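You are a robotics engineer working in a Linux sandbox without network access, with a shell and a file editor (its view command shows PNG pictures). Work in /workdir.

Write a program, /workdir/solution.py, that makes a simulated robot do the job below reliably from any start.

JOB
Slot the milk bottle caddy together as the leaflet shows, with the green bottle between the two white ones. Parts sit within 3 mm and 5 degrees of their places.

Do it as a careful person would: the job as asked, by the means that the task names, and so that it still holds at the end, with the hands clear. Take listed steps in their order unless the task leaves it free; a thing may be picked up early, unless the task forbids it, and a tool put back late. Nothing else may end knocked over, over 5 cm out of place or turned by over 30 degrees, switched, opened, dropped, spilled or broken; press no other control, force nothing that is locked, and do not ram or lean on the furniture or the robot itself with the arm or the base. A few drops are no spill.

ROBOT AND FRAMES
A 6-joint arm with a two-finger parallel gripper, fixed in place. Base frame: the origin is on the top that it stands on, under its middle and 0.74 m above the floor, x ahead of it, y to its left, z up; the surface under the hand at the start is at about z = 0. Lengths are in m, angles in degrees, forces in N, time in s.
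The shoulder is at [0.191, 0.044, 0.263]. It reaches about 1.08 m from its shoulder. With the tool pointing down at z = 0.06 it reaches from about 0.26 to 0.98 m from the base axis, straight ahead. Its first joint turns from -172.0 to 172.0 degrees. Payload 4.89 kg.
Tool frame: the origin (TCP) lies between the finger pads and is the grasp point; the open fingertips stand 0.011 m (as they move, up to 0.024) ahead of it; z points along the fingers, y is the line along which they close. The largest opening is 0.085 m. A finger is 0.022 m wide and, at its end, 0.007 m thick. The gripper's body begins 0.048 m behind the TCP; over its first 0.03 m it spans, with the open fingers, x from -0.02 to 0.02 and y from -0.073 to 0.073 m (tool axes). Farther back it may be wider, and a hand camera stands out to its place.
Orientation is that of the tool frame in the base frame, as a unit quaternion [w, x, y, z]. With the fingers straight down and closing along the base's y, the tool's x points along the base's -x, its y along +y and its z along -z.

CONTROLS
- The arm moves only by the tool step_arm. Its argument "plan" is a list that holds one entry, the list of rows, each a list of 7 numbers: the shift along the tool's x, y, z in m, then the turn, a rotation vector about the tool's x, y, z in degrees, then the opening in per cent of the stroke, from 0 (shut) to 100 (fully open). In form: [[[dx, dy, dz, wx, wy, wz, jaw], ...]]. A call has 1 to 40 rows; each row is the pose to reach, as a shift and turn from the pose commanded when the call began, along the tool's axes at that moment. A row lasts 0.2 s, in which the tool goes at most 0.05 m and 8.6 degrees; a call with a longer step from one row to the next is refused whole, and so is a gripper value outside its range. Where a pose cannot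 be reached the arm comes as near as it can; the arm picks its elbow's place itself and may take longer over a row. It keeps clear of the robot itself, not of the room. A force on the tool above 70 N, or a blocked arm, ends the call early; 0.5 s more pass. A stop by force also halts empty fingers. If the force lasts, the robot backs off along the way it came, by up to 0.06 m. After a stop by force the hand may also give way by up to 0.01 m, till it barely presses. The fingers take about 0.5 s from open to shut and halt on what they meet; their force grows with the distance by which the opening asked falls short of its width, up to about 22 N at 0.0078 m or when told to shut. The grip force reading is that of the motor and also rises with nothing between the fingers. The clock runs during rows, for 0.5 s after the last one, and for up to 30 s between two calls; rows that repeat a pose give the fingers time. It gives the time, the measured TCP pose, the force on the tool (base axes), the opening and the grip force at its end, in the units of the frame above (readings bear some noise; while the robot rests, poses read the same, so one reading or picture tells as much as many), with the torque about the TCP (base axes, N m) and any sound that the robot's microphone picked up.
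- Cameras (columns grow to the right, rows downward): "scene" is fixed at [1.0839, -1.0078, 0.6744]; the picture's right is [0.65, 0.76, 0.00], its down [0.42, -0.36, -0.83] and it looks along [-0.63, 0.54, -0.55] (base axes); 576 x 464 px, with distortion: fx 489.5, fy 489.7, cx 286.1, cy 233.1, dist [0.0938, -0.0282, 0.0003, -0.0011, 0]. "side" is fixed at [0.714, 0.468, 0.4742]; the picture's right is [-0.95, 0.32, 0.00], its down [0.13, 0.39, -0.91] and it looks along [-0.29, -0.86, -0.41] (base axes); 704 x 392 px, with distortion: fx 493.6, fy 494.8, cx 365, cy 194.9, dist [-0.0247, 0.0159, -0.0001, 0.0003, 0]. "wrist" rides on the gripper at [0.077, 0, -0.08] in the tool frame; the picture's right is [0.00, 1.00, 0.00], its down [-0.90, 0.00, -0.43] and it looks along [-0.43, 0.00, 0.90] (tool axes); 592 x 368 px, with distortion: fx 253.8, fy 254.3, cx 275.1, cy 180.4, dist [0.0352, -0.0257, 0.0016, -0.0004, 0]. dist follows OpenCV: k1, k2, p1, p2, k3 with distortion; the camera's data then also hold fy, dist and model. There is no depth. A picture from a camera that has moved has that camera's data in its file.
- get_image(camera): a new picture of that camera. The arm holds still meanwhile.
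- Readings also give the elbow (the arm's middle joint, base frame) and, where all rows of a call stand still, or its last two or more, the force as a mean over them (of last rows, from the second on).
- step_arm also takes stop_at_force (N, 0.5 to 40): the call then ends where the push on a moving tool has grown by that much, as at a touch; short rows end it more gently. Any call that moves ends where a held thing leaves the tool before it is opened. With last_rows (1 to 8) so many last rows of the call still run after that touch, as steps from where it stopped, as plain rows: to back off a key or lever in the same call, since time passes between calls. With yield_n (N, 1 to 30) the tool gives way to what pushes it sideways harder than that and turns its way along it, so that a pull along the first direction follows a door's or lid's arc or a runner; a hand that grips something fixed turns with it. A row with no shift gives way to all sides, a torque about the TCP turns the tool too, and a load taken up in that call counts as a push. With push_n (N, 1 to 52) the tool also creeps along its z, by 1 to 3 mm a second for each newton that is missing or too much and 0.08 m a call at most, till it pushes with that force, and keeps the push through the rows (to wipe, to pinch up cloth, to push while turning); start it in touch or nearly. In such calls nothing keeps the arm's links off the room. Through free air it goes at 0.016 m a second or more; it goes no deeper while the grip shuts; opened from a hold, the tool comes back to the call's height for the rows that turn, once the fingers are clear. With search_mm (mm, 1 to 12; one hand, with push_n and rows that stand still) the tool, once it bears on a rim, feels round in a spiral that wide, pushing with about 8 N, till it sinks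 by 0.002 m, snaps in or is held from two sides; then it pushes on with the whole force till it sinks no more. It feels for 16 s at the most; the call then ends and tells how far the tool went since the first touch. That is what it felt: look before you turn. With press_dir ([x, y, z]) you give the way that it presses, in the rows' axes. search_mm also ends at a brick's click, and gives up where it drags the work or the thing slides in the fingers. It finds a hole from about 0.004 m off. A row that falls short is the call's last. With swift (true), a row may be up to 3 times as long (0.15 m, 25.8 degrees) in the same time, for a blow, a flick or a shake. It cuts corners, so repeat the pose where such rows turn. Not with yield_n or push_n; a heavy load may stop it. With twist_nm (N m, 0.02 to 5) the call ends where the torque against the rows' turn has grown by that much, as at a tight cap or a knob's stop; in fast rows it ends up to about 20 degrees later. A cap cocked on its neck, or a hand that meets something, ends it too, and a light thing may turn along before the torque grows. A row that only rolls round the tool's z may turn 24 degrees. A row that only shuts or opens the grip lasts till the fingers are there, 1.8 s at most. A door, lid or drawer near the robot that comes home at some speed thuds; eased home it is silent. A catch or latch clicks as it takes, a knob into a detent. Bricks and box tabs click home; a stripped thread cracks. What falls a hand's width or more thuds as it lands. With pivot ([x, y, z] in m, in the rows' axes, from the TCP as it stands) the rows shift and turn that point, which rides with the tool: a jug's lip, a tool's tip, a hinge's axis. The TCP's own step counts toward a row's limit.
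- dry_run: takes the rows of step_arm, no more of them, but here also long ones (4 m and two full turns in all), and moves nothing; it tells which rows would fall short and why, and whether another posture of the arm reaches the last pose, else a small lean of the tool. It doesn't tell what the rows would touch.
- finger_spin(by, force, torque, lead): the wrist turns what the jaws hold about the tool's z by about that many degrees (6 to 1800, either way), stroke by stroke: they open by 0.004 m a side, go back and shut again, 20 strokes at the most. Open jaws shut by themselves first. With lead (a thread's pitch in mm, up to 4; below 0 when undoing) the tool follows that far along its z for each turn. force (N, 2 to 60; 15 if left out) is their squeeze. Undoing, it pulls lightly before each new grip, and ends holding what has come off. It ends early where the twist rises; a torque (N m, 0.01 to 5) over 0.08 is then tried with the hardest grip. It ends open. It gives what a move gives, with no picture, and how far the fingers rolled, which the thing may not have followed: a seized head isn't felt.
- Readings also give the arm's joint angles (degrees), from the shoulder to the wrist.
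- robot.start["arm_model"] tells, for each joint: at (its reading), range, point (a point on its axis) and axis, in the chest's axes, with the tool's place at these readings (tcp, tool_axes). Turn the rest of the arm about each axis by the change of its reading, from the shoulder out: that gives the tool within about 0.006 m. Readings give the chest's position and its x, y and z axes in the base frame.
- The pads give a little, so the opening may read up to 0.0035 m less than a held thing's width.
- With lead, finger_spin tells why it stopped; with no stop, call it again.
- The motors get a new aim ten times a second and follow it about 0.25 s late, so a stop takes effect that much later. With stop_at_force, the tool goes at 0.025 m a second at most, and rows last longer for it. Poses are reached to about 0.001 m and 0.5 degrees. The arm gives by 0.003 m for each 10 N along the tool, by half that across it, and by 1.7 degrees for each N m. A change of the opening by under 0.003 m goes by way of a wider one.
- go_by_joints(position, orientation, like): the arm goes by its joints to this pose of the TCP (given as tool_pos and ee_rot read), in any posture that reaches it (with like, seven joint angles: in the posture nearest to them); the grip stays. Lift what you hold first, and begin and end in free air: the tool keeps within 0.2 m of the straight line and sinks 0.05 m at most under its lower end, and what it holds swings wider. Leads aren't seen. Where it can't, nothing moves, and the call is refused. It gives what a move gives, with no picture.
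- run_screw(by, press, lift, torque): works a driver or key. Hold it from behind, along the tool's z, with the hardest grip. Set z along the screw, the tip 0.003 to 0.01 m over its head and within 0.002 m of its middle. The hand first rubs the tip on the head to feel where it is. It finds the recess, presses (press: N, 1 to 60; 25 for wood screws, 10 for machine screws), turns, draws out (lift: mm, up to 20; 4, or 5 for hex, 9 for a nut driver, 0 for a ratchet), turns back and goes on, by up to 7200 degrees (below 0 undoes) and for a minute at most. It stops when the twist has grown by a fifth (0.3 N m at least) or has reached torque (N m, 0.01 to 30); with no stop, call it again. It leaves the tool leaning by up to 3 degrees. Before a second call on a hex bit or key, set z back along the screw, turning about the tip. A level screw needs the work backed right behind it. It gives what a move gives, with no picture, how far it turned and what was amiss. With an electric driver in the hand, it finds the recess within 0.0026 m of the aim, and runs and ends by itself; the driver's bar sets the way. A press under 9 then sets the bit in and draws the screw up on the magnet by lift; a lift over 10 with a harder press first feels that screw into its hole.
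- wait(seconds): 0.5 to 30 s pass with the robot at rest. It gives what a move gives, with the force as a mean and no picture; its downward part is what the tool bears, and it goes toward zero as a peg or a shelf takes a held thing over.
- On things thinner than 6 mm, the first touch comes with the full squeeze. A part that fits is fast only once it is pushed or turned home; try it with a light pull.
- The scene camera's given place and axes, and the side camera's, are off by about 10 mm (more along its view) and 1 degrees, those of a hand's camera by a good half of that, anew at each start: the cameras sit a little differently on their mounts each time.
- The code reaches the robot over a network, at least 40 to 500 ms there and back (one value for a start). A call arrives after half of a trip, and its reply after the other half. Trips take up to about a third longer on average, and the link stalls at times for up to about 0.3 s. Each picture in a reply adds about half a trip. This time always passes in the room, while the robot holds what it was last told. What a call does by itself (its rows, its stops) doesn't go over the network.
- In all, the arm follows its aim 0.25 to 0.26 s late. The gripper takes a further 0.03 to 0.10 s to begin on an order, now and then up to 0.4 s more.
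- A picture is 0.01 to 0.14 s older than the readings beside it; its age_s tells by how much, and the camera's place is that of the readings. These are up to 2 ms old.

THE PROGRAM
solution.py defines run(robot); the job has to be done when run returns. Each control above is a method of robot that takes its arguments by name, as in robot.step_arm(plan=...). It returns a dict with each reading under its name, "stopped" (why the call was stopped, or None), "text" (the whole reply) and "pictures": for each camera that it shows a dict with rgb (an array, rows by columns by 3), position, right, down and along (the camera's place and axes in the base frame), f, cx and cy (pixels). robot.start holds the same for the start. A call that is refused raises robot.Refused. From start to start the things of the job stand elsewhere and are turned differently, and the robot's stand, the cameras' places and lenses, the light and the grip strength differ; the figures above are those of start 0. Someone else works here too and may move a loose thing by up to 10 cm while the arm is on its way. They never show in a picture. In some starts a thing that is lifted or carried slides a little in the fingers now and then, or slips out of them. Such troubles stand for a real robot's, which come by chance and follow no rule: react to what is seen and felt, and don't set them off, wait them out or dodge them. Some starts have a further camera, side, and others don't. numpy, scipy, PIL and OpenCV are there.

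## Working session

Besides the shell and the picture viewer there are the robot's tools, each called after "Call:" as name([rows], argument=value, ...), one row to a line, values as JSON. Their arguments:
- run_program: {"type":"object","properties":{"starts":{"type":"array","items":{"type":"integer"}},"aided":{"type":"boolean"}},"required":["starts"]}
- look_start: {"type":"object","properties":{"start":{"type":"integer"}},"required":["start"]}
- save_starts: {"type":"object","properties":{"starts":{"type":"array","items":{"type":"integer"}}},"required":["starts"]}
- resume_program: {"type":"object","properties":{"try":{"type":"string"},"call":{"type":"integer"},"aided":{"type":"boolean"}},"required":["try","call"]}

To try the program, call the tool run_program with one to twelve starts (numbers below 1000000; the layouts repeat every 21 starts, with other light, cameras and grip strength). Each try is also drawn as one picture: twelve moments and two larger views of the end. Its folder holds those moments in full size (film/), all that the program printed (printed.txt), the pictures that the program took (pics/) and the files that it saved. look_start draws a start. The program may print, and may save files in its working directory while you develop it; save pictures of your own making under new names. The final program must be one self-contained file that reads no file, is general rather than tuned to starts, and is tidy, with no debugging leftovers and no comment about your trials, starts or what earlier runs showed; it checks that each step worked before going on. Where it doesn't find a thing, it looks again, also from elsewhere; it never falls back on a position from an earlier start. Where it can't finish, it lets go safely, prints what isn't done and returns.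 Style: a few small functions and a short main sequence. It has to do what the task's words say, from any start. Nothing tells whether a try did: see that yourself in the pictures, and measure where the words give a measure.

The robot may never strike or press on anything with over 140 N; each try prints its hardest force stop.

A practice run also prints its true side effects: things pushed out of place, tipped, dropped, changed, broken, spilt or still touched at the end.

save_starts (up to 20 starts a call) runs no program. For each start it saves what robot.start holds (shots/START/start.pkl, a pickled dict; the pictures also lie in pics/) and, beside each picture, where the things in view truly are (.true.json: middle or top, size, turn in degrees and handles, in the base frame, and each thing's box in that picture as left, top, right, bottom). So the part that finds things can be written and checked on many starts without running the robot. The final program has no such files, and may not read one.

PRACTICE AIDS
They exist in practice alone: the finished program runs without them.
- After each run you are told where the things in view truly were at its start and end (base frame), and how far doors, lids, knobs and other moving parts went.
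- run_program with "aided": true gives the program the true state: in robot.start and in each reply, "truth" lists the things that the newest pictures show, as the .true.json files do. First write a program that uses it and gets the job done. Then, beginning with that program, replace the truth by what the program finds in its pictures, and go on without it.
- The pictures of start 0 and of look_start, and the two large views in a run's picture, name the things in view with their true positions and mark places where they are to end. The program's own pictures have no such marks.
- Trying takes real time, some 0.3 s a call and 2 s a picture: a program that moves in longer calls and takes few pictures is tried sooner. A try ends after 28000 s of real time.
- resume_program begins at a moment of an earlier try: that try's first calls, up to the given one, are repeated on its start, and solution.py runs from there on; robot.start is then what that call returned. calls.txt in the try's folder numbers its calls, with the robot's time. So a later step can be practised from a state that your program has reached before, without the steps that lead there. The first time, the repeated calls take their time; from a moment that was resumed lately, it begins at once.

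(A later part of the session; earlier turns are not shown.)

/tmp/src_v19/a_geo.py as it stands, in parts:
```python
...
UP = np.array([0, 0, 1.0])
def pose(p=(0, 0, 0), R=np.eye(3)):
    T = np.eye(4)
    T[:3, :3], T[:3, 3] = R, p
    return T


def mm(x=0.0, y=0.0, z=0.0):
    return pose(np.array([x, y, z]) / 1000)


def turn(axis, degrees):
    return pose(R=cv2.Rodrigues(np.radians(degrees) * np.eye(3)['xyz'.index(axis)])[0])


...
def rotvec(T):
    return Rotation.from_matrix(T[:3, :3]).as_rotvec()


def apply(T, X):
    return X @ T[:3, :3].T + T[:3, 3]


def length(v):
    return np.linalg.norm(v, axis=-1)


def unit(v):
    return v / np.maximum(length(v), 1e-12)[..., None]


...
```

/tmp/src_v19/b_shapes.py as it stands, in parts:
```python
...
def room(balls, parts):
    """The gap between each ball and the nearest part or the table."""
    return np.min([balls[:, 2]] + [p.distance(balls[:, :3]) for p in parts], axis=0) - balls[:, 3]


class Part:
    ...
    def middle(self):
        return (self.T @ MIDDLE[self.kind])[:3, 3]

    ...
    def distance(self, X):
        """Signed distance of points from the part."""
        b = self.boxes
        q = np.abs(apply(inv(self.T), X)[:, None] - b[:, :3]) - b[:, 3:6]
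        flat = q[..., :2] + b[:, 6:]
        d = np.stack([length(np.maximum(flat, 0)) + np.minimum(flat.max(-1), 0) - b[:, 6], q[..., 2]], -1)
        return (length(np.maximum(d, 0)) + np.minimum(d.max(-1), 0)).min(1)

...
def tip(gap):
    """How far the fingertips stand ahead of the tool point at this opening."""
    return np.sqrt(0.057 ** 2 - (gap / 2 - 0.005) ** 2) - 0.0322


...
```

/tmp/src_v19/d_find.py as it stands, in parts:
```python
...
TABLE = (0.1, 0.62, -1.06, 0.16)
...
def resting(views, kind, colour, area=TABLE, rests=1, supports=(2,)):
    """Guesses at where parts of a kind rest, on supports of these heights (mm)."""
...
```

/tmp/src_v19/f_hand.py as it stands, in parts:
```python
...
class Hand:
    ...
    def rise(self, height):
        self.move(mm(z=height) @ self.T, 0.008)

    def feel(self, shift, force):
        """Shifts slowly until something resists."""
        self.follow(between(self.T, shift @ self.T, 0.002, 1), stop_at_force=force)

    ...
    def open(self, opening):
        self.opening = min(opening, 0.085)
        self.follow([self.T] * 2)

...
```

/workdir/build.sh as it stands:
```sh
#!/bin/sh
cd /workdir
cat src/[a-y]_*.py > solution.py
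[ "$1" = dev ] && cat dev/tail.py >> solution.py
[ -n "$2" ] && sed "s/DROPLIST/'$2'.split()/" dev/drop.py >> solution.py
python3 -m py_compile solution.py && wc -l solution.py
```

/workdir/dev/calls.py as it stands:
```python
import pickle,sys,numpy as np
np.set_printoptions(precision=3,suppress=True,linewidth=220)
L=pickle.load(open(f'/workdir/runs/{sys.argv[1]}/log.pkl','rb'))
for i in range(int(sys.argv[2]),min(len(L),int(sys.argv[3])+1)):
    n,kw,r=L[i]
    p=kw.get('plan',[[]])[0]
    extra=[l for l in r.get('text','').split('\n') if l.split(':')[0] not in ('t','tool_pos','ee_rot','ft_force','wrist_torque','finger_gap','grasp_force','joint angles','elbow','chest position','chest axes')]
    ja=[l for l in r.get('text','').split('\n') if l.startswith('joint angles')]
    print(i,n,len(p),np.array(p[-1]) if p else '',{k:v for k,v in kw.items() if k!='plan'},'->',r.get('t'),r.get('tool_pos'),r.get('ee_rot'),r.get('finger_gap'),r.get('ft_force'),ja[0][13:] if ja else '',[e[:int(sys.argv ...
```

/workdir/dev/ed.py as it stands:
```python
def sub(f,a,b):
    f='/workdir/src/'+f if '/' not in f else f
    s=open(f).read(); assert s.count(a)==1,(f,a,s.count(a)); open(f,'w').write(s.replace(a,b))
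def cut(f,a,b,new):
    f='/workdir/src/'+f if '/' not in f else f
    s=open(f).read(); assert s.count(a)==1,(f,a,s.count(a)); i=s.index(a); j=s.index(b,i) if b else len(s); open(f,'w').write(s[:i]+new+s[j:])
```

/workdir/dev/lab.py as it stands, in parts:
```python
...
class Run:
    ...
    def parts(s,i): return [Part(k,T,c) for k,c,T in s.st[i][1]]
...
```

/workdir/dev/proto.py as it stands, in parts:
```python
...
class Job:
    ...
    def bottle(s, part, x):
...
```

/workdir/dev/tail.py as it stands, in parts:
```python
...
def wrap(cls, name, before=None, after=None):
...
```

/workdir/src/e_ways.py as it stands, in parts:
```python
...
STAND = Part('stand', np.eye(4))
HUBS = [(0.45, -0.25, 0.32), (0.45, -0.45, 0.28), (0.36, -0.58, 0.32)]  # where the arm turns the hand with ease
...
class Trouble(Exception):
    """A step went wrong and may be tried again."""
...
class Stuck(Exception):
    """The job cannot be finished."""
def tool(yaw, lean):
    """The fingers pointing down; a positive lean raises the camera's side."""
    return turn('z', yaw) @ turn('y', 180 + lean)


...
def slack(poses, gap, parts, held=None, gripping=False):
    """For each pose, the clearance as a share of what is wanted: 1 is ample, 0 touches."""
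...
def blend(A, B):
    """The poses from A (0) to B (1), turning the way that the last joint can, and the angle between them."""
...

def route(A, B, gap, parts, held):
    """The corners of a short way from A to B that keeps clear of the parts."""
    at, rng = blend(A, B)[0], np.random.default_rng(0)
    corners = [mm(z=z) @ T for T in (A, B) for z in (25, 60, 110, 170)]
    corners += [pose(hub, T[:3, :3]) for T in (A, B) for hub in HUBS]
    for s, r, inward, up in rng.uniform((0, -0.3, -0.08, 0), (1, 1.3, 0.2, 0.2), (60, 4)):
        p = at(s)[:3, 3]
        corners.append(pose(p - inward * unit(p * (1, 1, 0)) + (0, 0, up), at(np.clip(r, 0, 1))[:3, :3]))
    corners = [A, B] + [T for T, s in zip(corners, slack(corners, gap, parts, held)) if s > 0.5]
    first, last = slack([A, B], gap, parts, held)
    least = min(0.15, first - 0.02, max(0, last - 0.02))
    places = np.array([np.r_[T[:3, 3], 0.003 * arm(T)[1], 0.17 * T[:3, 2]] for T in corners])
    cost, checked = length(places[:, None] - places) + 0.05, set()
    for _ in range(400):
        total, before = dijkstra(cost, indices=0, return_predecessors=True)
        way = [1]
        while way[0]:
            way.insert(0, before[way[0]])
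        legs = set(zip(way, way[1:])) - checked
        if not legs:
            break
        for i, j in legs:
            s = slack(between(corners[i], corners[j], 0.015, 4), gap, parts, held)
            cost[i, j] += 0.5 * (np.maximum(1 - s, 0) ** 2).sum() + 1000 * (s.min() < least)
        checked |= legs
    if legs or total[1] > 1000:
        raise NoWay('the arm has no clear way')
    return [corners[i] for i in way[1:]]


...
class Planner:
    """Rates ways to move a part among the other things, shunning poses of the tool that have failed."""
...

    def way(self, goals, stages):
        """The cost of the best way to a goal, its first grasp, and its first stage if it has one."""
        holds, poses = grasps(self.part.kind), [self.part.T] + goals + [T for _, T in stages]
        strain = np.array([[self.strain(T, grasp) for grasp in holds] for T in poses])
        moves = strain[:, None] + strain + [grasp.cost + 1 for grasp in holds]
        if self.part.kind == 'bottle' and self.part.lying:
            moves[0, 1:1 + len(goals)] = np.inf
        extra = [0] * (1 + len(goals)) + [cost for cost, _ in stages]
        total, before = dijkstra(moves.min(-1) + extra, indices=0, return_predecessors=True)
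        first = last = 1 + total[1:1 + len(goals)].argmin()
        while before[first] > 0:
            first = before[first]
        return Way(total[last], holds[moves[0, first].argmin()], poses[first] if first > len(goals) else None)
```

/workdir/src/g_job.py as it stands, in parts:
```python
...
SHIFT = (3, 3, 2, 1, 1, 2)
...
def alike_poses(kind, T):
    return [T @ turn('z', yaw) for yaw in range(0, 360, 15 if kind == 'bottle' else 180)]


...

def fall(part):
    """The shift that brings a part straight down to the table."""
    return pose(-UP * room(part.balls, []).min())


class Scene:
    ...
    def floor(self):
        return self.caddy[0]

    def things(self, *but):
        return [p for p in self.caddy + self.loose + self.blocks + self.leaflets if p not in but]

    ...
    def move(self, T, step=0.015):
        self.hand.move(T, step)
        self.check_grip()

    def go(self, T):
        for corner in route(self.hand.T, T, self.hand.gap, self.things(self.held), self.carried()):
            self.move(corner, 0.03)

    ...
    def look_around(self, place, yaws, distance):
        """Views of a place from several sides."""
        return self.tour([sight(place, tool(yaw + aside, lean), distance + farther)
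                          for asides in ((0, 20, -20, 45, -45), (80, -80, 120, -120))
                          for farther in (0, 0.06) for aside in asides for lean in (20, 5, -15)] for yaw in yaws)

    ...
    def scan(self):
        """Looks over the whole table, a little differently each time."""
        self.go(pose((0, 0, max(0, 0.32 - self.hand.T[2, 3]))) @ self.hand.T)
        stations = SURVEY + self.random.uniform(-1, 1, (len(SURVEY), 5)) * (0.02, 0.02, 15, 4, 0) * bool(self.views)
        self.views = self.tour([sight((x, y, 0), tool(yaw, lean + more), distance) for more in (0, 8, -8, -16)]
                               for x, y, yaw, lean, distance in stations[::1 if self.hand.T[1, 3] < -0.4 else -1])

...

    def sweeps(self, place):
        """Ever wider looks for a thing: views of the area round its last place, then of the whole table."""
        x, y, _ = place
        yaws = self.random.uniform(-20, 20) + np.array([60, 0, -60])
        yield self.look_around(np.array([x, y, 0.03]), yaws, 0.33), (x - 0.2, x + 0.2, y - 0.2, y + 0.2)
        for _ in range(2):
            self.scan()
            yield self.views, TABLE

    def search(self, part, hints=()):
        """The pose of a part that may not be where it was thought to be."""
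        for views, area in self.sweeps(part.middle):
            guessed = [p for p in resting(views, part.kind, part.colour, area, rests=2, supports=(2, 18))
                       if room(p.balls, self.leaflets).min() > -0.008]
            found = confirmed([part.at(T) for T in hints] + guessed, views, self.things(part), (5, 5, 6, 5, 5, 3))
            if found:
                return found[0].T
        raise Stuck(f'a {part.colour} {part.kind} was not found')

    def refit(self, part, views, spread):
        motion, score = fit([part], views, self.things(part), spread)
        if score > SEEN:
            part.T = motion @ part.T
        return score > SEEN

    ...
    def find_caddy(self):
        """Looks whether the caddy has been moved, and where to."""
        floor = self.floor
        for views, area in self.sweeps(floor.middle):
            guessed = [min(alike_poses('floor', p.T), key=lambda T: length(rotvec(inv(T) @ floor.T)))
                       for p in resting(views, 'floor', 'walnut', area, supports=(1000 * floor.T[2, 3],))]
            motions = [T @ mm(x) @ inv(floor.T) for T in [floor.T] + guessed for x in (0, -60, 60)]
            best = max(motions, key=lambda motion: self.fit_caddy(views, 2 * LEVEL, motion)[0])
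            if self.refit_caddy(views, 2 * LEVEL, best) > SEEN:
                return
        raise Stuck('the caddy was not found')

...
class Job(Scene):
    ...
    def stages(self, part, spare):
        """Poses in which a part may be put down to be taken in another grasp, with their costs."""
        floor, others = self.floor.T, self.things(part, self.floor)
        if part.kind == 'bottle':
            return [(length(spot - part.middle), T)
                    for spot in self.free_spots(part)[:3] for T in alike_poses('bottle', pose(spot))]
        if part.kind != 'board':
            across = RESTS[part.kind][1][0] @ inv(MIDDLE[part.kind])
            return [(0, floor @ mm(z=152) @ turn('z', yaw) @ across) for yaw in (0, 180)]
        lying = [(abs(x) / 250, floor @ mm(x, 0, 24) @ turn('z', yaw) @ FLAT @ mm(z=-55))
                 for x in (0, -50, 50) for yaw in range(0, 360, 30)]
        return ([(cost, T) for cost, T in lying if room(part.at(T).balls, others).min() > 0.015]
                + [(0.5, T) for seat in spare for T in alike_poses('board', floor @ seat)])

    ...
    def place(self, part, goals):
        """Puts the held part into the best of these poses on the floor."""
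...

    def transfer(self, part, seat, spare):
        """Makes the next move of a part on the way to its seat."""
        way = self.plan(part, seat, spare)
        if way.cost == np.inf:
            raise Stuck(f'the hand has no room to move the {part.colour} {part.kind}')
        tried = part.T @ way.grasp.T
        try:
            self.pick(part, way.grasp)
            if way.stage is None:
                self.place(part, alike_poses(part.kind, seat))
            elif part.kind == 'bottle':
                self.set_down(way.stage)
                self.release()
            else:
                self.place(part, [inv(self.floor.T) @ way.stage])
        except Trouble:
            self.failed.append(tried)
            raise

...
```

```bash
cd /workdir; export OMP_NUM_THREADS=1; awk '/DROPPED handle/{f=1} f' runs/020_start22/trace.txt | cut -c1-170 | head -50; grep -h "slipped\|left the tool" runs/0*/printed.txt -c /dev/null | head -0; for d in runs/0*; do if ! grep -q DROPPED $d/trace.txt 2>/dev/null; then grep -H "slipped\|left the tool" $d/printed.txt; fi; done 2>/dev/null | cut -c1-120
```

```text
[465 897] DROPPED handle
[465 897] let_go 
[473 911] refit_caddy -> 0.53 d[-0.4  0.1 -0. ] r0.0 floor err [ 0.4 -0.  -0.3] yaw 0.1 tilt 0.0/0
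[473 911] find_caddy -> floor err [ 0.4 -0.  -0.3] yaw 0.1 tilt 0.0/0
[473 911] search oak handle
[480 930] search -> handle err [ 0.4  0.4 -0.2] yaw -0.1 tilt 89.1/90
[480 930] plan -> handle cost 5.78 g[4] stage True
[480 930] pick ==== oak handle
[485 945] refit -> 0.58 d[ 0.5  0.2 -0.6] r0.5 handle err [ 0.9  0.6 -0.8] yaw -0.1 tilt 89.3/90
[491 952] settle 6 [ 0.1 -0.3 -0.5]
[492 955] feel left [0.  1.2 0.4] r [ 0.  0. -0.] gap 0.0382
[494 957] refit_held -> 0.47 d[0.1 0.1 0. ] r0.4 handle err [ 1.1  0.8 -0.7] yaw 0.3 tilt 89.5/90 n 1
[500 969] refit_held -> 0.46 d[-0.2  0.2  2.7] r0.1 handle err [-0.3  0.6  1.9] yaw 0.3 tilt 90.0/91 n 1
[500 969] refit_caddy -> 0.47 d[-0.1 -0.3 -0. ] r0.0 floor err [ 0.3 -0.4 -0.3] yaw 0.1 tilt 0.0/0
[502 971] refit_held -> 0.45 d[-0.1 -0.2  2.5] r0.1 handle err [-0.9  0.5  4.7] yaw 0.2 tilt 89.9/90 n 1
[502 971] refit_caddy -> 0.32 d[0.2 0.2 0. ] r0.1 floor err [ 0.5 -0.2 -0.3] yaw -0.1 tilt 0.0/0
[504 974] settle 2 [-0.1 -0.1  0. ]
[505 976] feel left [ 0.3 -0.5 11.7] r [-0.1 -0.1 -0. ] gap 0.0219
[508 978] refit_held -> 0.39 d[-0.1 -0.1  3. ] r0.2 handle err [-0.9  0.6  7.6] yaw -0.2 tilt 89.8/90 n 1
[508 978] refit_caddy -> 0.31 d[-0.2  0.2  0. ] r0.0 floor err [ 0.3 -0.  -0.3] yaw -0.0 tilt 0.0/0
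[515 986] settle 7 [ 0.  -0.7 -1.3]
[516 987] feel left [-0.7  1.1 14.9] r [-0.1 -0.1 -0.1] gap 0.0219
[518 990] plan -> handle cost 4.76 g[2] stage False
[518 990] pick ==== oak handle
[523 1000] refit -> 0.30 d[ 1.1  4.  -3.5] r0.7 handle err [-0.5  2.   4.2] yaw -0.0 tilt 90.3/44
[526 1008] settle 2 [ 0.4  0.3 -0.3]
[527 1013] feel left [ 0.   0.1 -0.1] r [ 0. -0.  0.] gap 0.0278
[529 1014] refit_held -> 0.38 d[-0.1  0.  -0.1] r0.1 handle err [-2.  -0.1 -0.7] yaw -0.1 tilt 90.5/89 n 1
[532 1021] let_go 
[534 1027] refit_held -> 0.37 d[-0.3 -1.3  0.2] r0.3 handle err [-1.7 -0.9 -0.6] yaw -0.2 tilt 90.2/91 n 1
[537 1030] settle 3 [-0.2 -0.3  0.5]
[538 1034] feel left [-0.2  1.7 -0.1] r [ 0.  0. -0.] gap 0.012
[539 1036]    SOUND ['heard: thud']
[547 1054] refit_caddy -> 0.24 d[ 0.7 -3.   0. ] r0.6 floor err [ 6.3 16.  -0.3] yaw -0.0 tilt 0.0/0
[564 1084] refit_caddy -> 0.51 d[ 0.8 -9.2 -0.1] r0.0 floor err [  15.8 -698.2   -0.4] yaw 37.0 tilt 0.0/0
[564 1084] find_caddy -> floor err [  15.8 -698.2   -0.4] yaw 37.0 tilt 0.0/0
[564 1084] search oak handle
[570 1107] search -> handle err [ 0.2 -0.1 -0.8] yaw 0.1 tilt 91.5/90
[570 1107] plan -> handle cost inf g[0] stage False
[570 1107] STUCK the hand has no room to move the oak handle
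[570 1107] let_go 
[572 1114] check 
[575 1123] refit_caddy -> 0.20 d[ 0.  -9.2  0. ] r0.0 floor err [  15.8 -698.2   -0.4] yaw 37.0 tilt 0.0/0
[575 1123] refit -> 0.08 d[ 0.5 -0.9  3.9] r0.3 board err [  36.8 -633.2  -12.4] yaw 36.0 tilt 0.0/0
[575 1123] refit -> 0.06 d[ 0.7 -1.3  0.6] r0.1 board err [-161.2 -633.2  -12.4] yaw 36.0 tilt 0.0/0
[575 1123] refit -> 0.00 d[ 0.  0. -0.] r0.0 rail err [  36.8 -632.7  -12.4] yaw 37.0 tilt 0.0/0
[575 1123] refit -> 0.00 d[0. 0. 0.] r0.0 rail err [  36.8 -699.7  -12.4] yaw 37.0 tilt 0.0/0
[575 1123] refit -> 0.00 d[0. 0. 0.] r0.0 bottle err [  27.8 -660.2   -0.4] yaw 0.0 tilt 0.0/0
[575 1123] refit -> 0.00 d[0. 0. 0.] r0.0 bottle err [ -92.2 -660.2   -0.4] yaw 0.0 tilt 0.0/0
[575 1123] refit -> 0.00 d[0. 0. 0.] r0.0 bottle err [  15.8 -697.2   -0.4] yaw 0.0 tilt 0.0/0
runs/006_start7/printed.txt:[141] go slack=0.51 top=0.21 t=236.2 p=[ 0.5113 -0.6157  0.1417] gap=0.0 F=[-0.5, -0.2, 0.2]
runs/009_start7/printed.txt:Trying again: stopped in row 4: the held thing left the tool; the commanded pose is now the 
runs/010_start3/printed.txt:Trying again: the board slipped out of the fingers.
runs/012_start9/printed.txt:Trying again: stopped in row 7: the held thing left the tool; the commanded pose is now the 
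runs/013_start10/printed.txt:Trying again: stopped in row 9: the held thing left the tool; the commanded pose is now the
runs/013_start15/printed.txt:Trying again: stopped in row 8: the held thing left the tool; the commanded pose is now the
runs/013_start16/printed.txt:Trying again: stopped in row 1: the held thing left the tool; the commanded pose is now the
runs/013_start18/printed.txt:Trying again: stopped in row 4: the held thing left the tool; the commanded pose is now the
runs/018_start25/printed.txt:Trying again: stopped in row 7: the held thing left the tool; the commanded pose is now the
```

View /workdir/runs/020_start22/film.png

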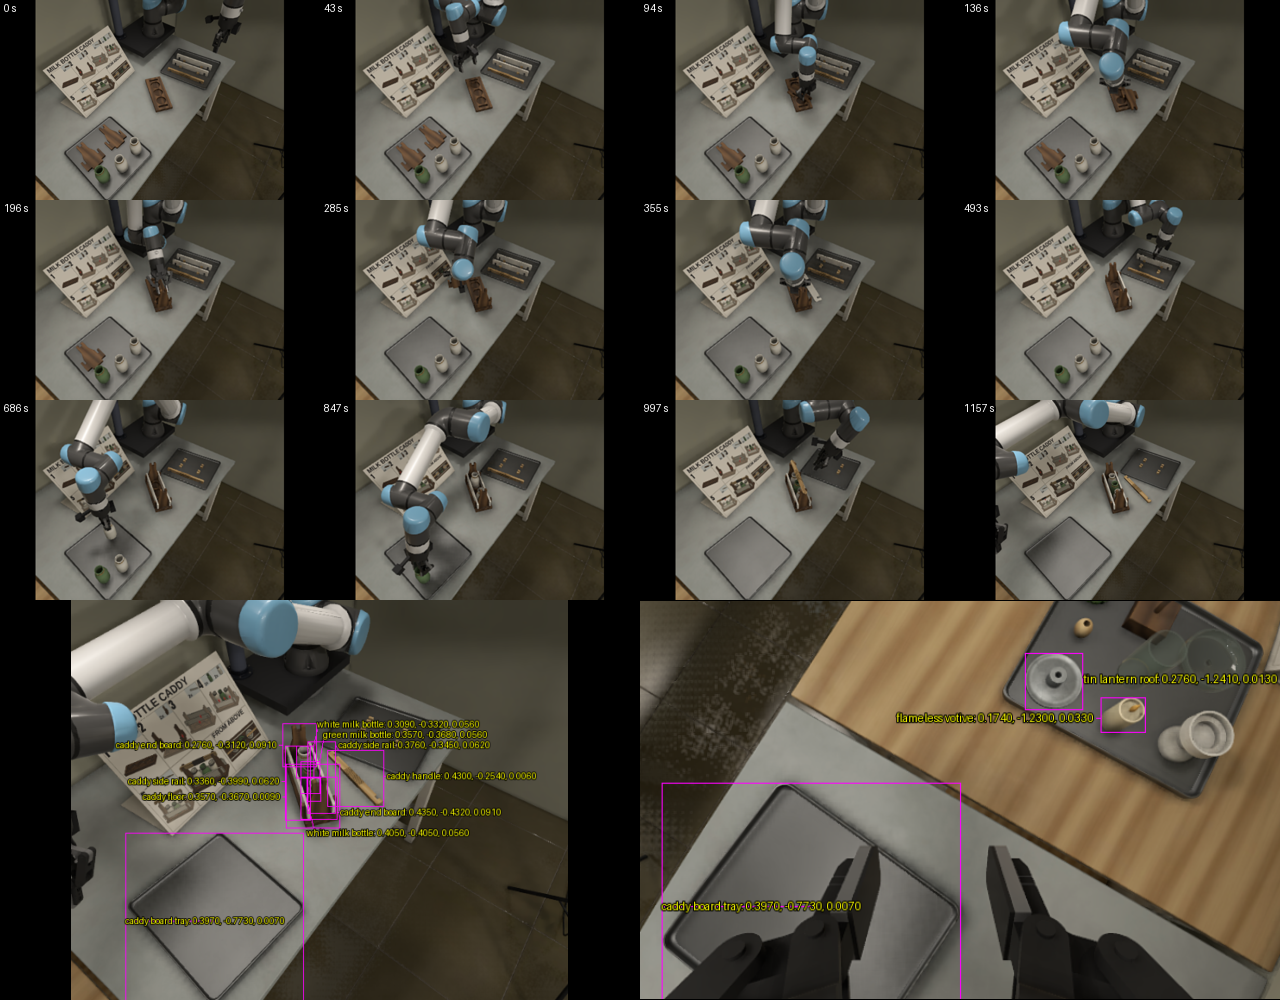

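```bash
cd /workdir; export OMP_NUM_THREADS=1; for d in 009_start7 010_start3 012_start9 013_start10 013_start15 013_start16 013_start18 018_start25 020_start26; do echo == $d; grep -E "pick ====|left the tool|slipped|search ->|DROPPED|feel left" runs/$d/trace.txt | grep -E -B2 -A1 "left the tool|slipped" | grep -v "^--" | cut -c1-130 | grep -v raised | head -12; done
```

```text
== 009_start7
[93 194] pick ==== walnut board
[105 212] feel left [ 0.4 -0.8  0.9] r [ 0.1 -0.1 -0. ] gap 0.052
[108 217]    stop stopped in row 4: the held thing left the tool; the commanded pose is now the measured one [0.2, -0.3, -0.2]
[116 231] search -> board err [ 0.7  0.  -0.4] yaw -0.3 tilt 89.2/90
== 010_start3
== 012_start9
[203 330] pick ==== white bottle
[216 348] feel left [ 0.3 -0.9 -0.3] r [-0. -0. -0.] gap 0.0514
[220 354]    stop stopped in row 7: the held thing left the tool; the commanded pose is now the measured one [0.8, 0.1, 0.4]
[245 398] search -> bottle err [-16.8 295.   19. ] yaw 0.0 tilt 90.2/91
== 013_start10
[247 411] pick ==== green bottle
[254 425] feel left [ 0.1  0.2 -0.2] r [-0. -0.  0.] gap 0.051
[258 432]    stop stopped in row 9: the held thing left the tool; the commanded pose is now the measured one [-1.1, -0.3, 0.2]
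== 013_start15
[258 341] pick ==== green bottle
[271 358] feel left [0.1 0.  0.1] r [ 0.1 -0.1  0. ] gap 0.0517
[275 364]    stop stopped in row 8: the held thing left the tool; the commanded pose is now the measured one [-0.7, -0.6, -0.3]
== 013_start16
[113 194] pick ==== walnut board
[121 208] feel left [ 0.7 -0.8 -0.2] r [ 0. -0.  0.] gap 0.0521
[126 214]    stop stopped in row 1: the held thing left the tool; the commanded pose is now the measured one [-0.5, 0.4, 0.2]
[134 227] search -> board err [ 0.3  1.  -0.2] yaw -0.3 tilt 89.7/90
== 013_start18
[51 90] pick ==== walnut board
[58 100] feel left [ 0.5 -0.4  1.8] r [ 0.1  0.  -0. ] gap 0.0521
[61 105]    stop stopped in row 4: the held thing left the tool; the commanded pose is now the measured one [0.9, -0.4, -0.2]
[69 116] search -> board err [ 0.5  0.  -0.3] yaw 0.2 tilt 89.5/90
== 018_start25
[25 43] pick ==== walnut board
[33 70] feel left [-0.1 -0.   1.3] r [-0. -0. -0.] gap 0.052
[37 77]    stop stopped in row 7: the held thing left the tool; the commanded pose is now the measured one [-0.2, -0.1, -0.5]
[46 99] search -> board err [1.7 0.3 0.5] yaw -0.2 tilt 89.7/90
== 020_start26
[79 135] pick ==== walnut board
[88 152] feel left [0.2 0.  1. ] r [-0.  0. -0.] gap 0.0521
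[91 156]    stop stopped in row 4: the held thing left the tool; the commanded pose is now the measured one [0.0, 0.5, -0.4]
[105 181] search -> board err [0.9 0.3 0. ] yaw -0.3 tilt 89.5/90
[399 675] pick ==== green bottle
[409 695] feel left [-0.1  0.1  0.8] r [-0. -0. -0.] gap 0.0512
[413 700]    stop stopped in row 8: the held thing left the tool; the commanded pose is now the measured one [0.2, -0.1, 0.3]
[428 733] search -> bottle err [ 1.2 -0.2  1.1] yaw 0.0 tilt 89.3/90
```

```bash
cd /workdir; export OMP_NUM_THREADS=1; awk '/DROPPED rail/{f=1} /STUCK/{if(f)print; f=0} f' runs/020_start24/trace.txt | cut -c1-150; awk '/DROPPED handle/{f=1} /STUCK/{if(f)print; f=0} f' runs/020_start24/trace.txt | cut -c1-150;  awk '/DROPPED handle/{f=1} /STUCK/{if(f)print; f=0} f' runs/020_start26/trace.txt | cut -c1-150
```

```text
[184 266] DROPPED rail
[184 266] let_go 
[192 279] refit_caddy -> 0.53 d[ 0.6 -0.3 -0.4] r0.1 floor err [ 0.2 -0.6 -0.1] yaw 0.3 tilt 0.0/0
[192 279] find_caddy -> floor err [ 0.2 -0.6 -0.1] yaw 0.3 tilt 0.0/0
[192 279] search white rail
[215 319] search -> rail err [-225.8 -291.3  -13.4] yaw -83.3 tilt 86.3/34
[215 319] plan -> rail cost inf g[0] stage False
[215 319] STUCK the hand has no room to move the white rail
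[398 626] DROPPED handle
[398 626] let_go 
[406 638] refit_caddy -> 0.48 d[ 0.7 -0.  -0.4] r0.2 floor err [ 0.1  0.2 -0.3] yaw 0.4 tilt 0.1/0
[406 638] find_caddy -> floor err [ 0.1  0.2 -0.3] yaw 0.4 tilt 0.1/0
[406 638] search oak handle
[412 653] search -> handle err [ 0.1  0.4 -0.9] yaw 0.3 tilt 109.6/113
[412 653] plan -> handle cost 5.95 g[4] stage True
[412 653] pick ==== oak handle
[417 664] refit -> 0.49 d[-0.   0.5  1.2] r0.6 handle err [0.1 0.8 0.3] yaw 0.4 tilt 110.1/113
[419 666] settle 2 [0.2 0.1 0. ]
[420 669] feel left [-0.6  0.8 -0.3] r [ 0. -0.  0.] gap 0.0382
[422 670] refit_held -> 0.38 d[-0. -0.  0.] r0.1 handle err [-0.1  0.6 -0.2] yaw 0.4 tilt 109.9/114 n 1
[428 677] refit_held -> 0.30 d[-0.1 -0.   0.8] r0.1 handle err [-0.7  1.   1.1] yaw 0.2 tilt 89.9/94 n 1
[428 677] refit_caddy -> 0.44 d[-0.4  0.5  0. ] r0.0 floor err [-0.3  0.7 -0.3] yaw 0.3 tilt 0.1/0
[430 679] refit_held -> 0.30 d[-0.   0.   0.1] r0.1 handle err [-0.1  0.2  1.5] yaw -0.4 tilt 89.8/93 n 1
[430 679] refit_caddy -> 0.49 d[ 0.3 -0.2  0. ] r0.2 floor err [-0.1  0.5 -0.3] yaw 0.5 tilt 0.1/0
[432 681] settle 2 [0.1 0.4 1.2]
[433 683] feel left [ 0.5 -0.6  9. ] r [-0.1 -0.1 -0.1] gap 0.022
[435 686] plan -> handle cost 4.60 g[10] stage False
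[435 686] pick ==== oak handle
[440 692] refit -> 0.23 d[-1.  -0.  -1.6] r1.0 handle err [-0.1 -1.3  7.7] yaw 0.5 tilt 89.9/41
[440 692] pick raised Trouble('the handle is not where it was')
[440 692] let_go 
[448 704] refit_caddy -> 0.48 d[0.2 0.  0.2] r0.0 floor err [ 0.1  0.5 -0.1] yaw 0.5 tilt 0.1/0
[448 704] find_caddy -> floor err [ 0.1  0.5 -0.1] yaw 0.5 tilt 0.1/0
[448 704] search oak handle
[454 719] search -> handle err [ -1.6   4.5 -14.4] yaw 0.4 tilt 13.6/41
[454 719] plan -> handle cost 1.32 g[0] stage False
[454 719] pick ==== oak handle
[459 728] refit -> 0.21 d[0.3 0.  0.5] r0.1 handle err [ -1.6   4.5 -14.4] yaw 0.4 tilt 13.6/41
[459 728] pick raised Trouble('the handle is not where it was')
[459 728] let_go 
[467 740] refit_caddy -> 0.45 d[ 0.1 -0.1  0.2] r0.0 floor err [0.2 0.4 0. ] yaw 0.5 tilt 0.1/0
[467 740] find_caddy -> floor err [0.2 0.4 0. ] yaw 0.5 tilt 0.1/0
[467 740] search oak handle
[473 755] search -> handle err [ 1.2 -1.5 -3.9] yaw 0.9 tilt 22.1/41
[473 755] plan -> handle cost 1.46 g[0] stage False
[473 755] pick ==== oak handle
[478 765] refit -> 0.26 d[-0.7  0.5  1.4] r0.7 handle err [ 1.2 -1.5 -3.9] yaw 0.9 tilt 22.1/41
[478 765] pick raised Trouble('the handle is not where it was')
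[478 765] let_go 
[486 776] refit_caddy -> 0.46 d[-0.1  2.1 -0.2] r0.6 floor err [ 0.1  0.4 -0.1] yaw 0.4 tilt 0.0/0
[486 776] find_caddy -> floor err [ 0.1  0.4 -0.1] yaw 0.4 tilt 0.0/0
[486 776] search oak handle
[493 792] search -> handle err [-0.7  1.1 -1. ] yaw 0.6 tilt 40.5/41
[493 792] plan -> handle cost inf g[0] stage False
[493 792] STUCK the hand has no room to move the oak handle
[494 840] DROPPED handle
[494 840] let_go 
[502 854] refit_caddy -> 0.46 d[ 0.2 -0.5 -0.2] r0.4 floor err [ 0.2  0.2 -0.1] yaw 0.4 tilt 0.0/0
[502 854] find_caddy -> floor err [ 0.2  0.2 -0.1] yaw 0.4 tilt 0.0/0
[502 854] search oak handle
[508 870] search -> handle err [1.1 0.6 0. ] yaw -0.3 tilt 88.9/90
[508 870] plan -> handle cost inf g[0] stage False
[508 870] STUCK the hand has no room to move the oak handle
```

```bash
cd /workdir; export OMP_NUM_THREADS=1; cat dev/tr.py; for a in "012_start9 216 260" "013_start10 254 300" "013_start15 271 320" "020_start26 409 430"; do echo == $a; python3 dev/tr.py $a "milk,floor" | cut -c1-110 | head -14; set -- $a; python3 dev/calls.py $1 $(($2+2)) $(($2+4)) | cut -c1-140; done
```

```text
import pickle,sys,numpy as np
L=pickle.load(open(f'/workdir/runs/{sys.argv[1]}/log.pkl','rb')); last={}
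for i in range(int(sys.argv[2]),int(sys.argv[3])+1):
    n,kw,r=L[i]
    out=[]
    for t in r.get('truth',[]):
        if any(w in t['name'] for w in sys.argv[4].split(',')):
            k=(t['name'],tuple(np.round(np.array(t['centre'])/.003)),t['tilt']//3)
            if k not in last: last[k]=1; out.append(f"{t['name']} {t['centre']} yaw {t['yaw']} tilt {t['tilt']}")
    if out: print(i,n,r.get('tool_pos'),out)
== 012_start9 216 260
216 step_arm [0.4886, -0.6475, 0.1112] ['caddy floor [0.438, -0.423, 0.009] yaw -29.0 tilt 0', 'white milk bot
217 step_arm [0.4887, -0.6476, 0.1115] ['white milk bottle [0.489, -0.647, 0.054] yaw -179.0 tilt 0']
219 step_arm [0.4886, -0.6472, 0.1417] ['white milk bottle [0.489, -0.647, 0.084] yaw -179.0 tilt 0']
220 step_arm [0.3972, -0.5427, 0.2697] ['white milk bottle [0.266, -0.542, 0.025] yaw -171.0 tilt 90']
221 step_arm [0.3973, -0.5427, 0.2696] ['white milk bottle [0.24, -0.546, 0.024] yaw -174.0 tilt 91']
218 get_image 0  {'camera': 'wrist'} -> None None None None None  
219 step_arm 4 [ 0.   -0.   -0.03 -0.    0.   -0.    0.  ] {} -> 351.5 [0.4886, -0.6472, 0.1417] [-0.001, -0.001, 1.0, -0.001] 0.0343 [0.1, 
220 step_arm 7 [ 0.091  0.105 -0.126 -0.183  0.374 13.888  0.   ] {} -> 354.2 [0.3972, -0.5427, 0.2697] [-0.002, 0.118, 0.993, 0.001] 0.0 [0
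== 013_start10 254 300
254 step_arm [0.5081, -0.8585, 0.1097] ['caddy floor [0.329, -0.411, 0.009] yaw 63.0 tilt 0', 'white milk bott
257 step_arm [0.5086, -0.8597, 0.1393] ['green milk bottle [0.509, -0.867, 0.084] yaw -180.0 tilt 0']
258 step_arm [0.4695, -0.6669, 0.1814] ['green milk bottle [0.418, -0.724, 0.029] yaw -111.0 tilt 90']
256 get_image 0  {'camera': 'wrist'} -> None None None None None  
257 step_arm 4 [ 0.015 -0.    -0.026 -0.     0.    -0.     0.   ] {} -> 428.7 [0.5086, -0.8597, 0.1393] [0.183, 0.683, -0.683, 0.184] 0.0347
258 step_arm 13 [ -0.28    0.071  -0.25  -36.308   0.251  62.28    0.   ] {} -> 431.5 [0.4695, -0.6669, 0.1814] [-0.23, -0.426, 0.866, -0.12
== 013_start15 271 320
271 step_arm [0.4779, -0.8322, 0.1108] ['caddy floor [0.45, -0.347, 0.009] yaw 16.0 tilt 0', 'white milk bottl
272 step_arm [0.478, -0.8322, 0.111] ['green milk bottle [0.478, -0.836, 0.054] yaw -165.0 tilt 0']
274 step_arm [0.4775, -0.832, 0.1405] ['green milk bottle [0.478, -0.836, 0.084] yaw -165.0 tilt 0']
275 step_arm [0.4347, -0.6756, 0.1906] ['green milk bottle [0.526, -0.766, 0.029] yaw -93.0 tilt 89']
273 get_image 0  {'camera': 'wrist'} -> None None None None None  
274 step_arm 4 [ 0.008 -0.    -0.029  0.     0.    -0.     0.   ] {} -> 361.1 [0.4775, -0.832, 0.1405] [0.09, 0.701, -0.701, 0.094] 0.0334 [
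275 step_arm 17 [-0.409  0.125 -0.256  0.    -0.     0.     0.   ] {} -> 363.8 [0.4347, -0.6756, 0.1906] [0.091, 0.701, -0.7, 0.098] 0.0003 
== 020_start26 409 430
409 step_arm [0.5113, -0.8789, 0.1109] ['caddy floor [0.4, -0.447, 0.009] yaw -16.0 tilt 0', 'white milk bottl
412 step_arm [0.5109, -0.8781, 0.1409] ['green milk bottle [0.516, -0.883, 0.084] yaw -175.0 tilt 0']
413 step_arm [0.4203, -0.7272, 0.1894] ['green milk bottle [0.493, -0.742, 0.029] yaw 147.0 tilt 90']
411 get_image 0  {'camera': 'wrist'} -> None None None None None  
412 step_arm 4 [ 0.015  0.    -0.026 -0.    -0.     0.     0.   ] {} -> 698.2 [0.5109, -0.8781, 0.1409] [0.101, 0.893, -0.369, 0.238] 0.034 
413 step_arm 17 [-0.336 -0.117 -0.341 -0.1    0.06   0.74   0.   ] {} -> 700.5 [0.4203, -0.7272, 0.1894] [0.102, 0.891, -0.369, 0.245] 0.0 [Traceback (most recent call last):
  File "/workdir/dev/tr.py", line 4, in <module>
    n,kw,r=L[i]
           ~^^^
IndexError: list index out of range
```

```bash
cd /workdir; export OMP_NUM_THREADS=1; python3 - <<'E'
exec(open('dev/ed.py').read())
cut('e_ways.py',"def route(","    first, last = slack([A, B]",'''def waypoints(A, B):
    """Poses by way of which the tool might go from A to B."""
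    at, rng, low = blend(A, B)[0], np.random.default_rng(0), min(A[2, 3], B[2, 3])
    poses = [mm(z=z) @ T for T in (A, B) for z in (25, 60, 110, 170)]
    poses += [pose(hub, T[:3, :3]) for T in (A, B) for hub in HUBS]
    poses += [pose((*T[:2, 3], low), T[:3, :3]) for T in map(at, np.linspace(0.2, 1, 9))]
    for s, r, inward, up in rng.uniform((0, -0.3, -0.08, 0), (1, 1.3, 0.2, 0.2), (60, 4)):
        p = at(s)[:3, 3]
        poses.append(pose(p - inward * unit(p * (1, 1, 0)) + (0, 0, up), at(np.clip(r, 0, 1))[:3, :3]))
    return poses


def route(A, B, gap, parts, held):
    """The corners of a short way from A to B that keeps clear of the parts, and low with a bottle."""
    corners = waypoints(A, B)
    corners = [A, B] + [T for T, s in zip(corners, slack(corners, gap, parts, held)) if s > 0.5]
''')
sub('e_ways.py',"""    cost, checked = length(places[:, None] - places) + 0.05, set()
""","""    cost, checked = length(places[:, None] - places) + 0.05, set()
    if held and held.kind == 'bottle':
        height = places[:, 2] - places[:, 2].min()
        cost += 8 * (height[:, None] + height) * length(places[:, None, :2] - places[:, :2])
""")
sub('g_job.py',"self.move(corner, 0.03)","self.move(corner, 0.015 if self.held else 0.03)")
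sub('g_job.py',"floor @ mm(z=152) @ turn('z', yaw) @ across) for yaw in (0, 180)]","floor @ mm(10, 0, 152) @ turn('z', yaw) @ across) for yaw in (0, 180)]")
cut('g_job.py',"    def sweeps(self, place):","    def search(",'''    def sweeps(self, place):
        """Ever wider looks for a thing: views of the area round its last place, then of the whole table."""
        yaws = self.random.uniform(-20, 20) + np.array([60, 0, -60])
        yield self.look_around(np.r_[place[:2], 0.03], yaws, 0.33), around(place)
        for _ in range(2):
            self.scan()
            yield self.views, TABLE

''')
sub('g_job.py',"""        for views, area in self.sweeps(floor.middle):
            guessed = [min(alike_poses('floor', p.T), key=lambda T: length(rotvec(inv(T) @ floor.T)))
                       for p in resting(views, 'floor', 'walnut', area, supports=(1000 * floor.T[2, 3],))]
""","""        for views, _ in self.sweeps(floor.middle):
            guessed = [min(alike_poses('floor', p.T), key=lambda T: length(rotvec(inv(T) @ floor.T)))
                       for p in resting(views, 'floor', 'walnut', around(floor.middle), supports=(0,))]
""")
sub('g_job.py',"def fall(part):",'''def around(place):
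    return place[0] - 0.2, place[0] + 0.2, place[1] - 0.2, place[1] + 0.2


def fall(part):''')
sub('g_job.py',"    def transfer(self, part, seat, spare):",'''    def drag(self, part):
        """Draws a fallen part into the open with the shut fingers."""
        if not self.refit(part, self.look_around(part.middle, (30, -30), 0.25), SHIFT):
            raise Trouble(f'the {part.kind} is not where it was')
        T, shift = Planner(part, self.things(part), self.failed).best_drag(self.random)
        self.hand.open(0)
        self.go(mm(z=25) @ T)
        self.hand.feel(mm(z=-40), 5)
        self.hand.move(shift @ self.hand.T, 0.004)
        self.hand.rise(25)
        part.T, self.failed = shift @ part.T, []

    def transfer(self, part, seat, spare):''')
sub('g_job.py',"""        if way.cost == np.inf:
            raise Stuck(f'the hand has no room to move the {part.colour} {part.kind}')
""","""        misses = sum(part.distance(T[None, :3, 3])[0] < 0.03 for T in self.failed)
        if part.lying and part.middle[2] < 0.045 and (way.cost == np.inf or misses > 2):
            self.drag(part)
            raise Trouble(f'the {part.kind} had to be drawn into the open')
        if way.cost == np.inf:
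            raise Stuck(f'the hand has no room to move the {part.colour} {part.kind}')
""")
sub('e_ways.py',"    def way(self, goals, stages):",'''    def best_drag(self, random):
        """The tool's pose with its shut fingers on top of the part, and a shift that gives the part more room."""
        part, balls = self.part, self.part.balls

        def openness(shift):
            X = np.vstack([apply(pose(share * shift[:3, 3]), balls[:, :3]) for share in (0.3, 1)])
            gaps = np.min([p.distance(X) for p in self.others + [STAND]] + [TABLE[1] - 0.06 - X[:, 0]], axis=0)
            return -np.exp(-gaps / 0.015).mean() + random.uniform(0, 0.02)

        shift = max((turn('z', a) @ mm(45) @ turn('z', -a) for a in range(0, 360, 30)), key=openness)
        near = balls[np.argsort(length(balls[:, :3] - part.middle))[:5]]
        poses = [pose(ball[:3] + ball[3] * UP) @ tool(yaw, lean) @ pose((0, 0, -tip(0)))
                 for lean in (0, 20, 40) for ball in near for yaw in range(0, 360, 30)]
        ease = np.minimum(slack(poses, 0, self.others), slack([shift @ T for T in poses], 0, self.others))
        if ease.max() < 0.1:
            raise Stuck(f'the hand cannot get at the {part.colour} {part.kind}')
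        return poses[np.minimum(ease, 0.5).argmax()], shift

    def way(self, goals, stages):''')
E
cat >> dev/tail.py <<'E'
wrap(Job, 'drag', before=lambda s, p: f'{p.colour} {p.kind} {p.middle * 1000}', after=lambda s, r, p: f'{p.middle * 1000}')
E
cat > /tmp/r3.py <<'E'
exec(open('/workdir/dev/lab.py').read())
A=Run('020_start26')
ps=A.parts(max(i for i in A.st if i<=508))
f=[f for f in A.fits if f[0]==508 and f[1][0][0]=='handle']; f=max(f,key=lambda f:f[-1])
h=Part('handle',f[7]@f[1][0][2],'oak'); others=[p for p in ps if p.kind!='handle']
t=time.time(); T,s=Planner(h,others,[]).best_drag(np.random.default_rng(0)); print(h.middle,T,s[:3,3],time.time()-t, slack([T],0,others))
# low carry
A=Run('019_start27'); ps=A.parts(284); hk=A.st[284][2]; held=Part(hk[0],hk[2],hk[1])
def H(i):
    r=A.L[i][2]; w,x,y,z=r['ee_rot']; return pose(r['tool_pos'],Rotation.from_quat([x,y,z,w]).as_matrix())
a,b=H(281),H(283); t=time.time()
print(a[:3,3],[T[:3,3] for T in route(a,b,0.034,[p for p in ps if p.colour!='green'],held.at(inv(b)@held.T))],time.time()-t)
E
python3 /tmp/r3.py
```

```text
[ 0.36 -0.37  0.01] [[-0.   -1.    0.    0.37]
 [-1.    0.    0.   -0.37]
 [-0.    0.   -1.    0.04]
 [ 0.    0.    0.    1.  ]] [0.   0.04 0.  ] 0.29175329208374023 [0.51]
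[ 0.46 -0.91  0.14] [array([ 0.33, -0.6 ,  0.14]), array([ 0.32, -0.56,  0.27]), array([ 0.29, -0.51,  0.28]), array([ 0.27, -0.47,  0.26])] 0.7698779106140137
```

```bash
cd /workdir; ./build.sh dev
```

```text
1440 solution.py
```

Call:
run_program(starts=[9,10,15,26], aided=true)

```text
start 9: the program ran to its end; ended at 584 s after 325 calls; force stops 0; side effects: none; picture: runs/021_start9/film.png
truly, at the start (base frame, m): caddy floor middle [0.438, -0.421, 0.009], turned -28.0 degrees; caddy end board middle [0.336, -0.799, 0.01], turned 91.0 degrees; caddy side rail middle [0.419, -0.089, 0.024], turned -174.0 degrees; caddy end board middle [0.333, -0.671, 0.01], turned 91.0 degrees; caddy side rail middle [0.413, -0.029, 0.024], turned -174.0 degrees; caddy handle middle [0.457, -0.15, 0.015], turned 170.0 degrees; white milk bottle middle [0.489, -0.646, 0.054], turned -179.0 degrees; green milk bottle middle [0.472, -0.817, 0.054], turned -165.0 degrees; white milk bottle middle [0.491, -0.731, 0.054], turned -179.0 degrees; caddy rail tray middle [0.419, -0.069, 0.009], turned 96.0 degrees
truly, at the end (base frame, m): caddy floor middle [0.438, -0.422, 0.009], turned -28.0 degrees; caddy end board middle [0.351, -0.375, 0.079], turned 61.0 degrees; caddy side rail middle [0.454, -0.392, 0.05], turned 152.0 degrees; caddy end board middle [0.525, -0.469, 0.079], turned 61.0 degrees; caddy side rail middle [0.422, -0.451, 0.05], turned 152.0 degrees; caddy handle middle [0.437, -0.421, 0.138], turned 151.0 degrees; white milk bottle middle [0.491, -0.451, 0.056], turned 168.0 degrees; green milk bottle middle [0.438, -0.422, 0.056], turned -178.0 degrees; white milk bottle middle [0.384, -0.393, 0.056], turned -177.0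 degrees; caddy board tray middle [0.396, -0.733, 0.007], turned 91.0 degrees; caddy leaflet middle [0.148, -0.385, 0.133], turned 81.0 degrees
The caddy is together.
calls 326 t 583 cpu 96

start 10: the program ran to its end; ended at 738 s after 399 calls; force stops 0; side effects: none; picture: runs/021_start10/film.png
truly, at the start (base frame, m): caddy floor middle [0.329, -0.411, 0.009], turned 63.0 degrees; caddy end board middle [0.352, -0.846, 0.01], turned 90.0 degrees; caddy side rail middle [0.395, -0.085, 0.024], turned -177.0 degrees; caddy end board middle [0.351, -0.718, 0.01], turned 90.0 degrees; caddy side rail middle [0.392, -0.026, 0.024], turned -177.0 degrees; caddy handle middle [0.382, -0.122, 0.015], turned -171.0 degrees; white milk bottle middle [0.526, -0.518, 0.05], turned -150.0 degrees; green milk bottle middle [0.508, -0.866, 0.054], turned -180.0 degrees; white milk bottle middle [0.492, -0.708, 0.054], turned 83.0 degrees; caddy rail tray middle [0.394, -0.066, 0.009], turned 93.0 degrees
truly, at the end (base frame, m): caddy floor middle [0.33, -0.41, 0.009], turned 63.0 degrees; caddy end board middle [0.374, -0.322, 0.079], turned -27.0 degrees; caddy side rail middle [0.359, -0.425, 0.05], turned -117.0 degrees; caddy end board middle [0.285, -0.499, 0.079], turned 153.0 degrees; caddy side rail middle [0.3, -0.395, 0.05], turned -117.0 degrees; caddy handle middle [0.33, -0.41, 0.138], turned -117.0 degrees; white milk bottle middle [0.304, -0.464, 0.056], turned -156.0 degrees; green milk bottle middle [0.33, -0.411, 0.056], turned -176.0 degrees; white milk bottle middle [0.357, -0.356, 0.056], turned 151.0 degrees; caddy board tray middle [0.413, -0.782, 0.007], turned 90.0 degrees; caddy leaflet middle [0.064,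 -0.588, 0.133], turned 93.0 degrees
Trying again: the handle slipped out of the fingers.
The caddy is together.
calls 400 t 737 cpu 107

start 15: the program ran to its end; ended at 495 s after 300 calls; force stops 0; side effects: none; picture: runs/021_start15/film.png
truly, at the start (base frame, m): caddy floor middle [0.451, -0.347, 0.009], turned 17.0 degrees; caddy end board middle [0.342, -0.814, 0.01], turned 88.0 degrees; caddy side rail middle [0.402, -0.116, 0.024], turned -178.0 degrees; caddy end board middle [0.346, -0.686, 0.01], turned 88.0 degrees; caddy side rail middle [0.4, -0.056, 0.024], turned -178.0 degrees; caddy handle middle [0.353, -0.212, 0.016], turned 3.0 degrees; white milk bottle middle [0.521, -0.564, 0.05], turned -92.0 degrees; green milk bottle middle [0.479, -0.836, 0.054], turned -165.0 degrees; white milk bottle middle [0.508, -0.697, 0.054], turned -59.0 degrees; caddy rail tray middle [0.401, -0.096, 0.009], turned 92.0 degrees; caddy leaflet middle [0.087, -0.468, 0.133], turned 94.0 degrees
truly, at the end (base frame, m): caddy floor middle [0.449, -0.347, 0.009], turned 16.0 degrees; caddy end board middle [0.544, -0.321, 0.079], turned -74.0 degrees; caddy side rail middle [0.458, -0.38, 0.05], turned -164.0 degrees; caddy end board middle [0.353, -0.374, 0.079], turned 106.0 degrees; caddy side rail middle [0.44, -0.315, 0.05], turned -164.0 degrees; caddy handle middle [0.448, -0.347, 0.138], turned 16.0 degrees; white milk bottle middle [0.39, -0.363, 0.056], turned -104.0 degrees; green milk bottle middle [0.448, -0.347, 0.056], turned -179.0 degrees; white milk bottle middle [0.507, -0.332, 0.056], turned -59.0 degrees; caddy board tray middle [0.405, -0.751, 0.007], turned 88.0 degrees; caddy rail tray middle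 [0.401, -0.095, 0.009], turned 92.0 degrees
The caddy is together.
calls 301 t 495 cpu 90

start 26: the program ran to its end; ended at 537 s after 312 calls; force stops 0; side effects: none; picture: runs/021_start26/film.png
truly, at the start (base frame, m): caddy floor middle [0.401, -0.447, 0.009], turned -15.0 degrees; caddy end board middle [0.359, -0.877, 0.01], turned 95.0 degrees; caddy side rail middle [0.408, -0.135, 0.024], turned 179.0 degrees; caddy end board middle [0.347, -0.75, 0.01], turned 95.0 degrees; caddy side rail middle [0.409, -0.075, 0.024], turned 179.0 degrees; caddy handle middle [0.36, -0.293, 0.011], turned 5.0 degrees; white milk bottle middle [0.449, -0.599, 0.05], turned -161.0 degrees; green milk bottle middle [0.516, -0.883, 0.054], turned -175.0 degrees; white milk bottle middle [0.522, -0.743, 0.054], turned -23.0 degrees; caddy leaflet middle [0.044, -0.493, 0.133], turned 103.0 degrees
truly, at the end (base frame, m): caddy floor middle [0.401, -0.448, 0.009], turned -15.0 degrees; caddy end board middle [0.305, -0.422, 0.079], turned 75.0 degrees; caddy side rail middle [0.409, -0.416, 0.05], turned 164.0 degrees; caddy end board middle [0.496, -0.475, 0.079], turned -105.0 degrees; caddy side rail middle [0.391, -0.481, 0.05], turned 165.0 degrees; caddy handle middle [0.4, -0.448, 0.138], turned -16.0 degrees; white milk bottle middle [0.458, -0.465, 0.056], turned -131.0 degrees; green milk bottle middle [0.4, -0.449, 0.056], turned -179.0 degrees; white milk bottle middle [0.342, -0.433, 0.056], turned -8.0 degrees; caddy board tray middle [0.414, -0.808, 0.007], turned 95.0 degrees
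The caddy is together.
calls 313 t 537 cpu 87
```

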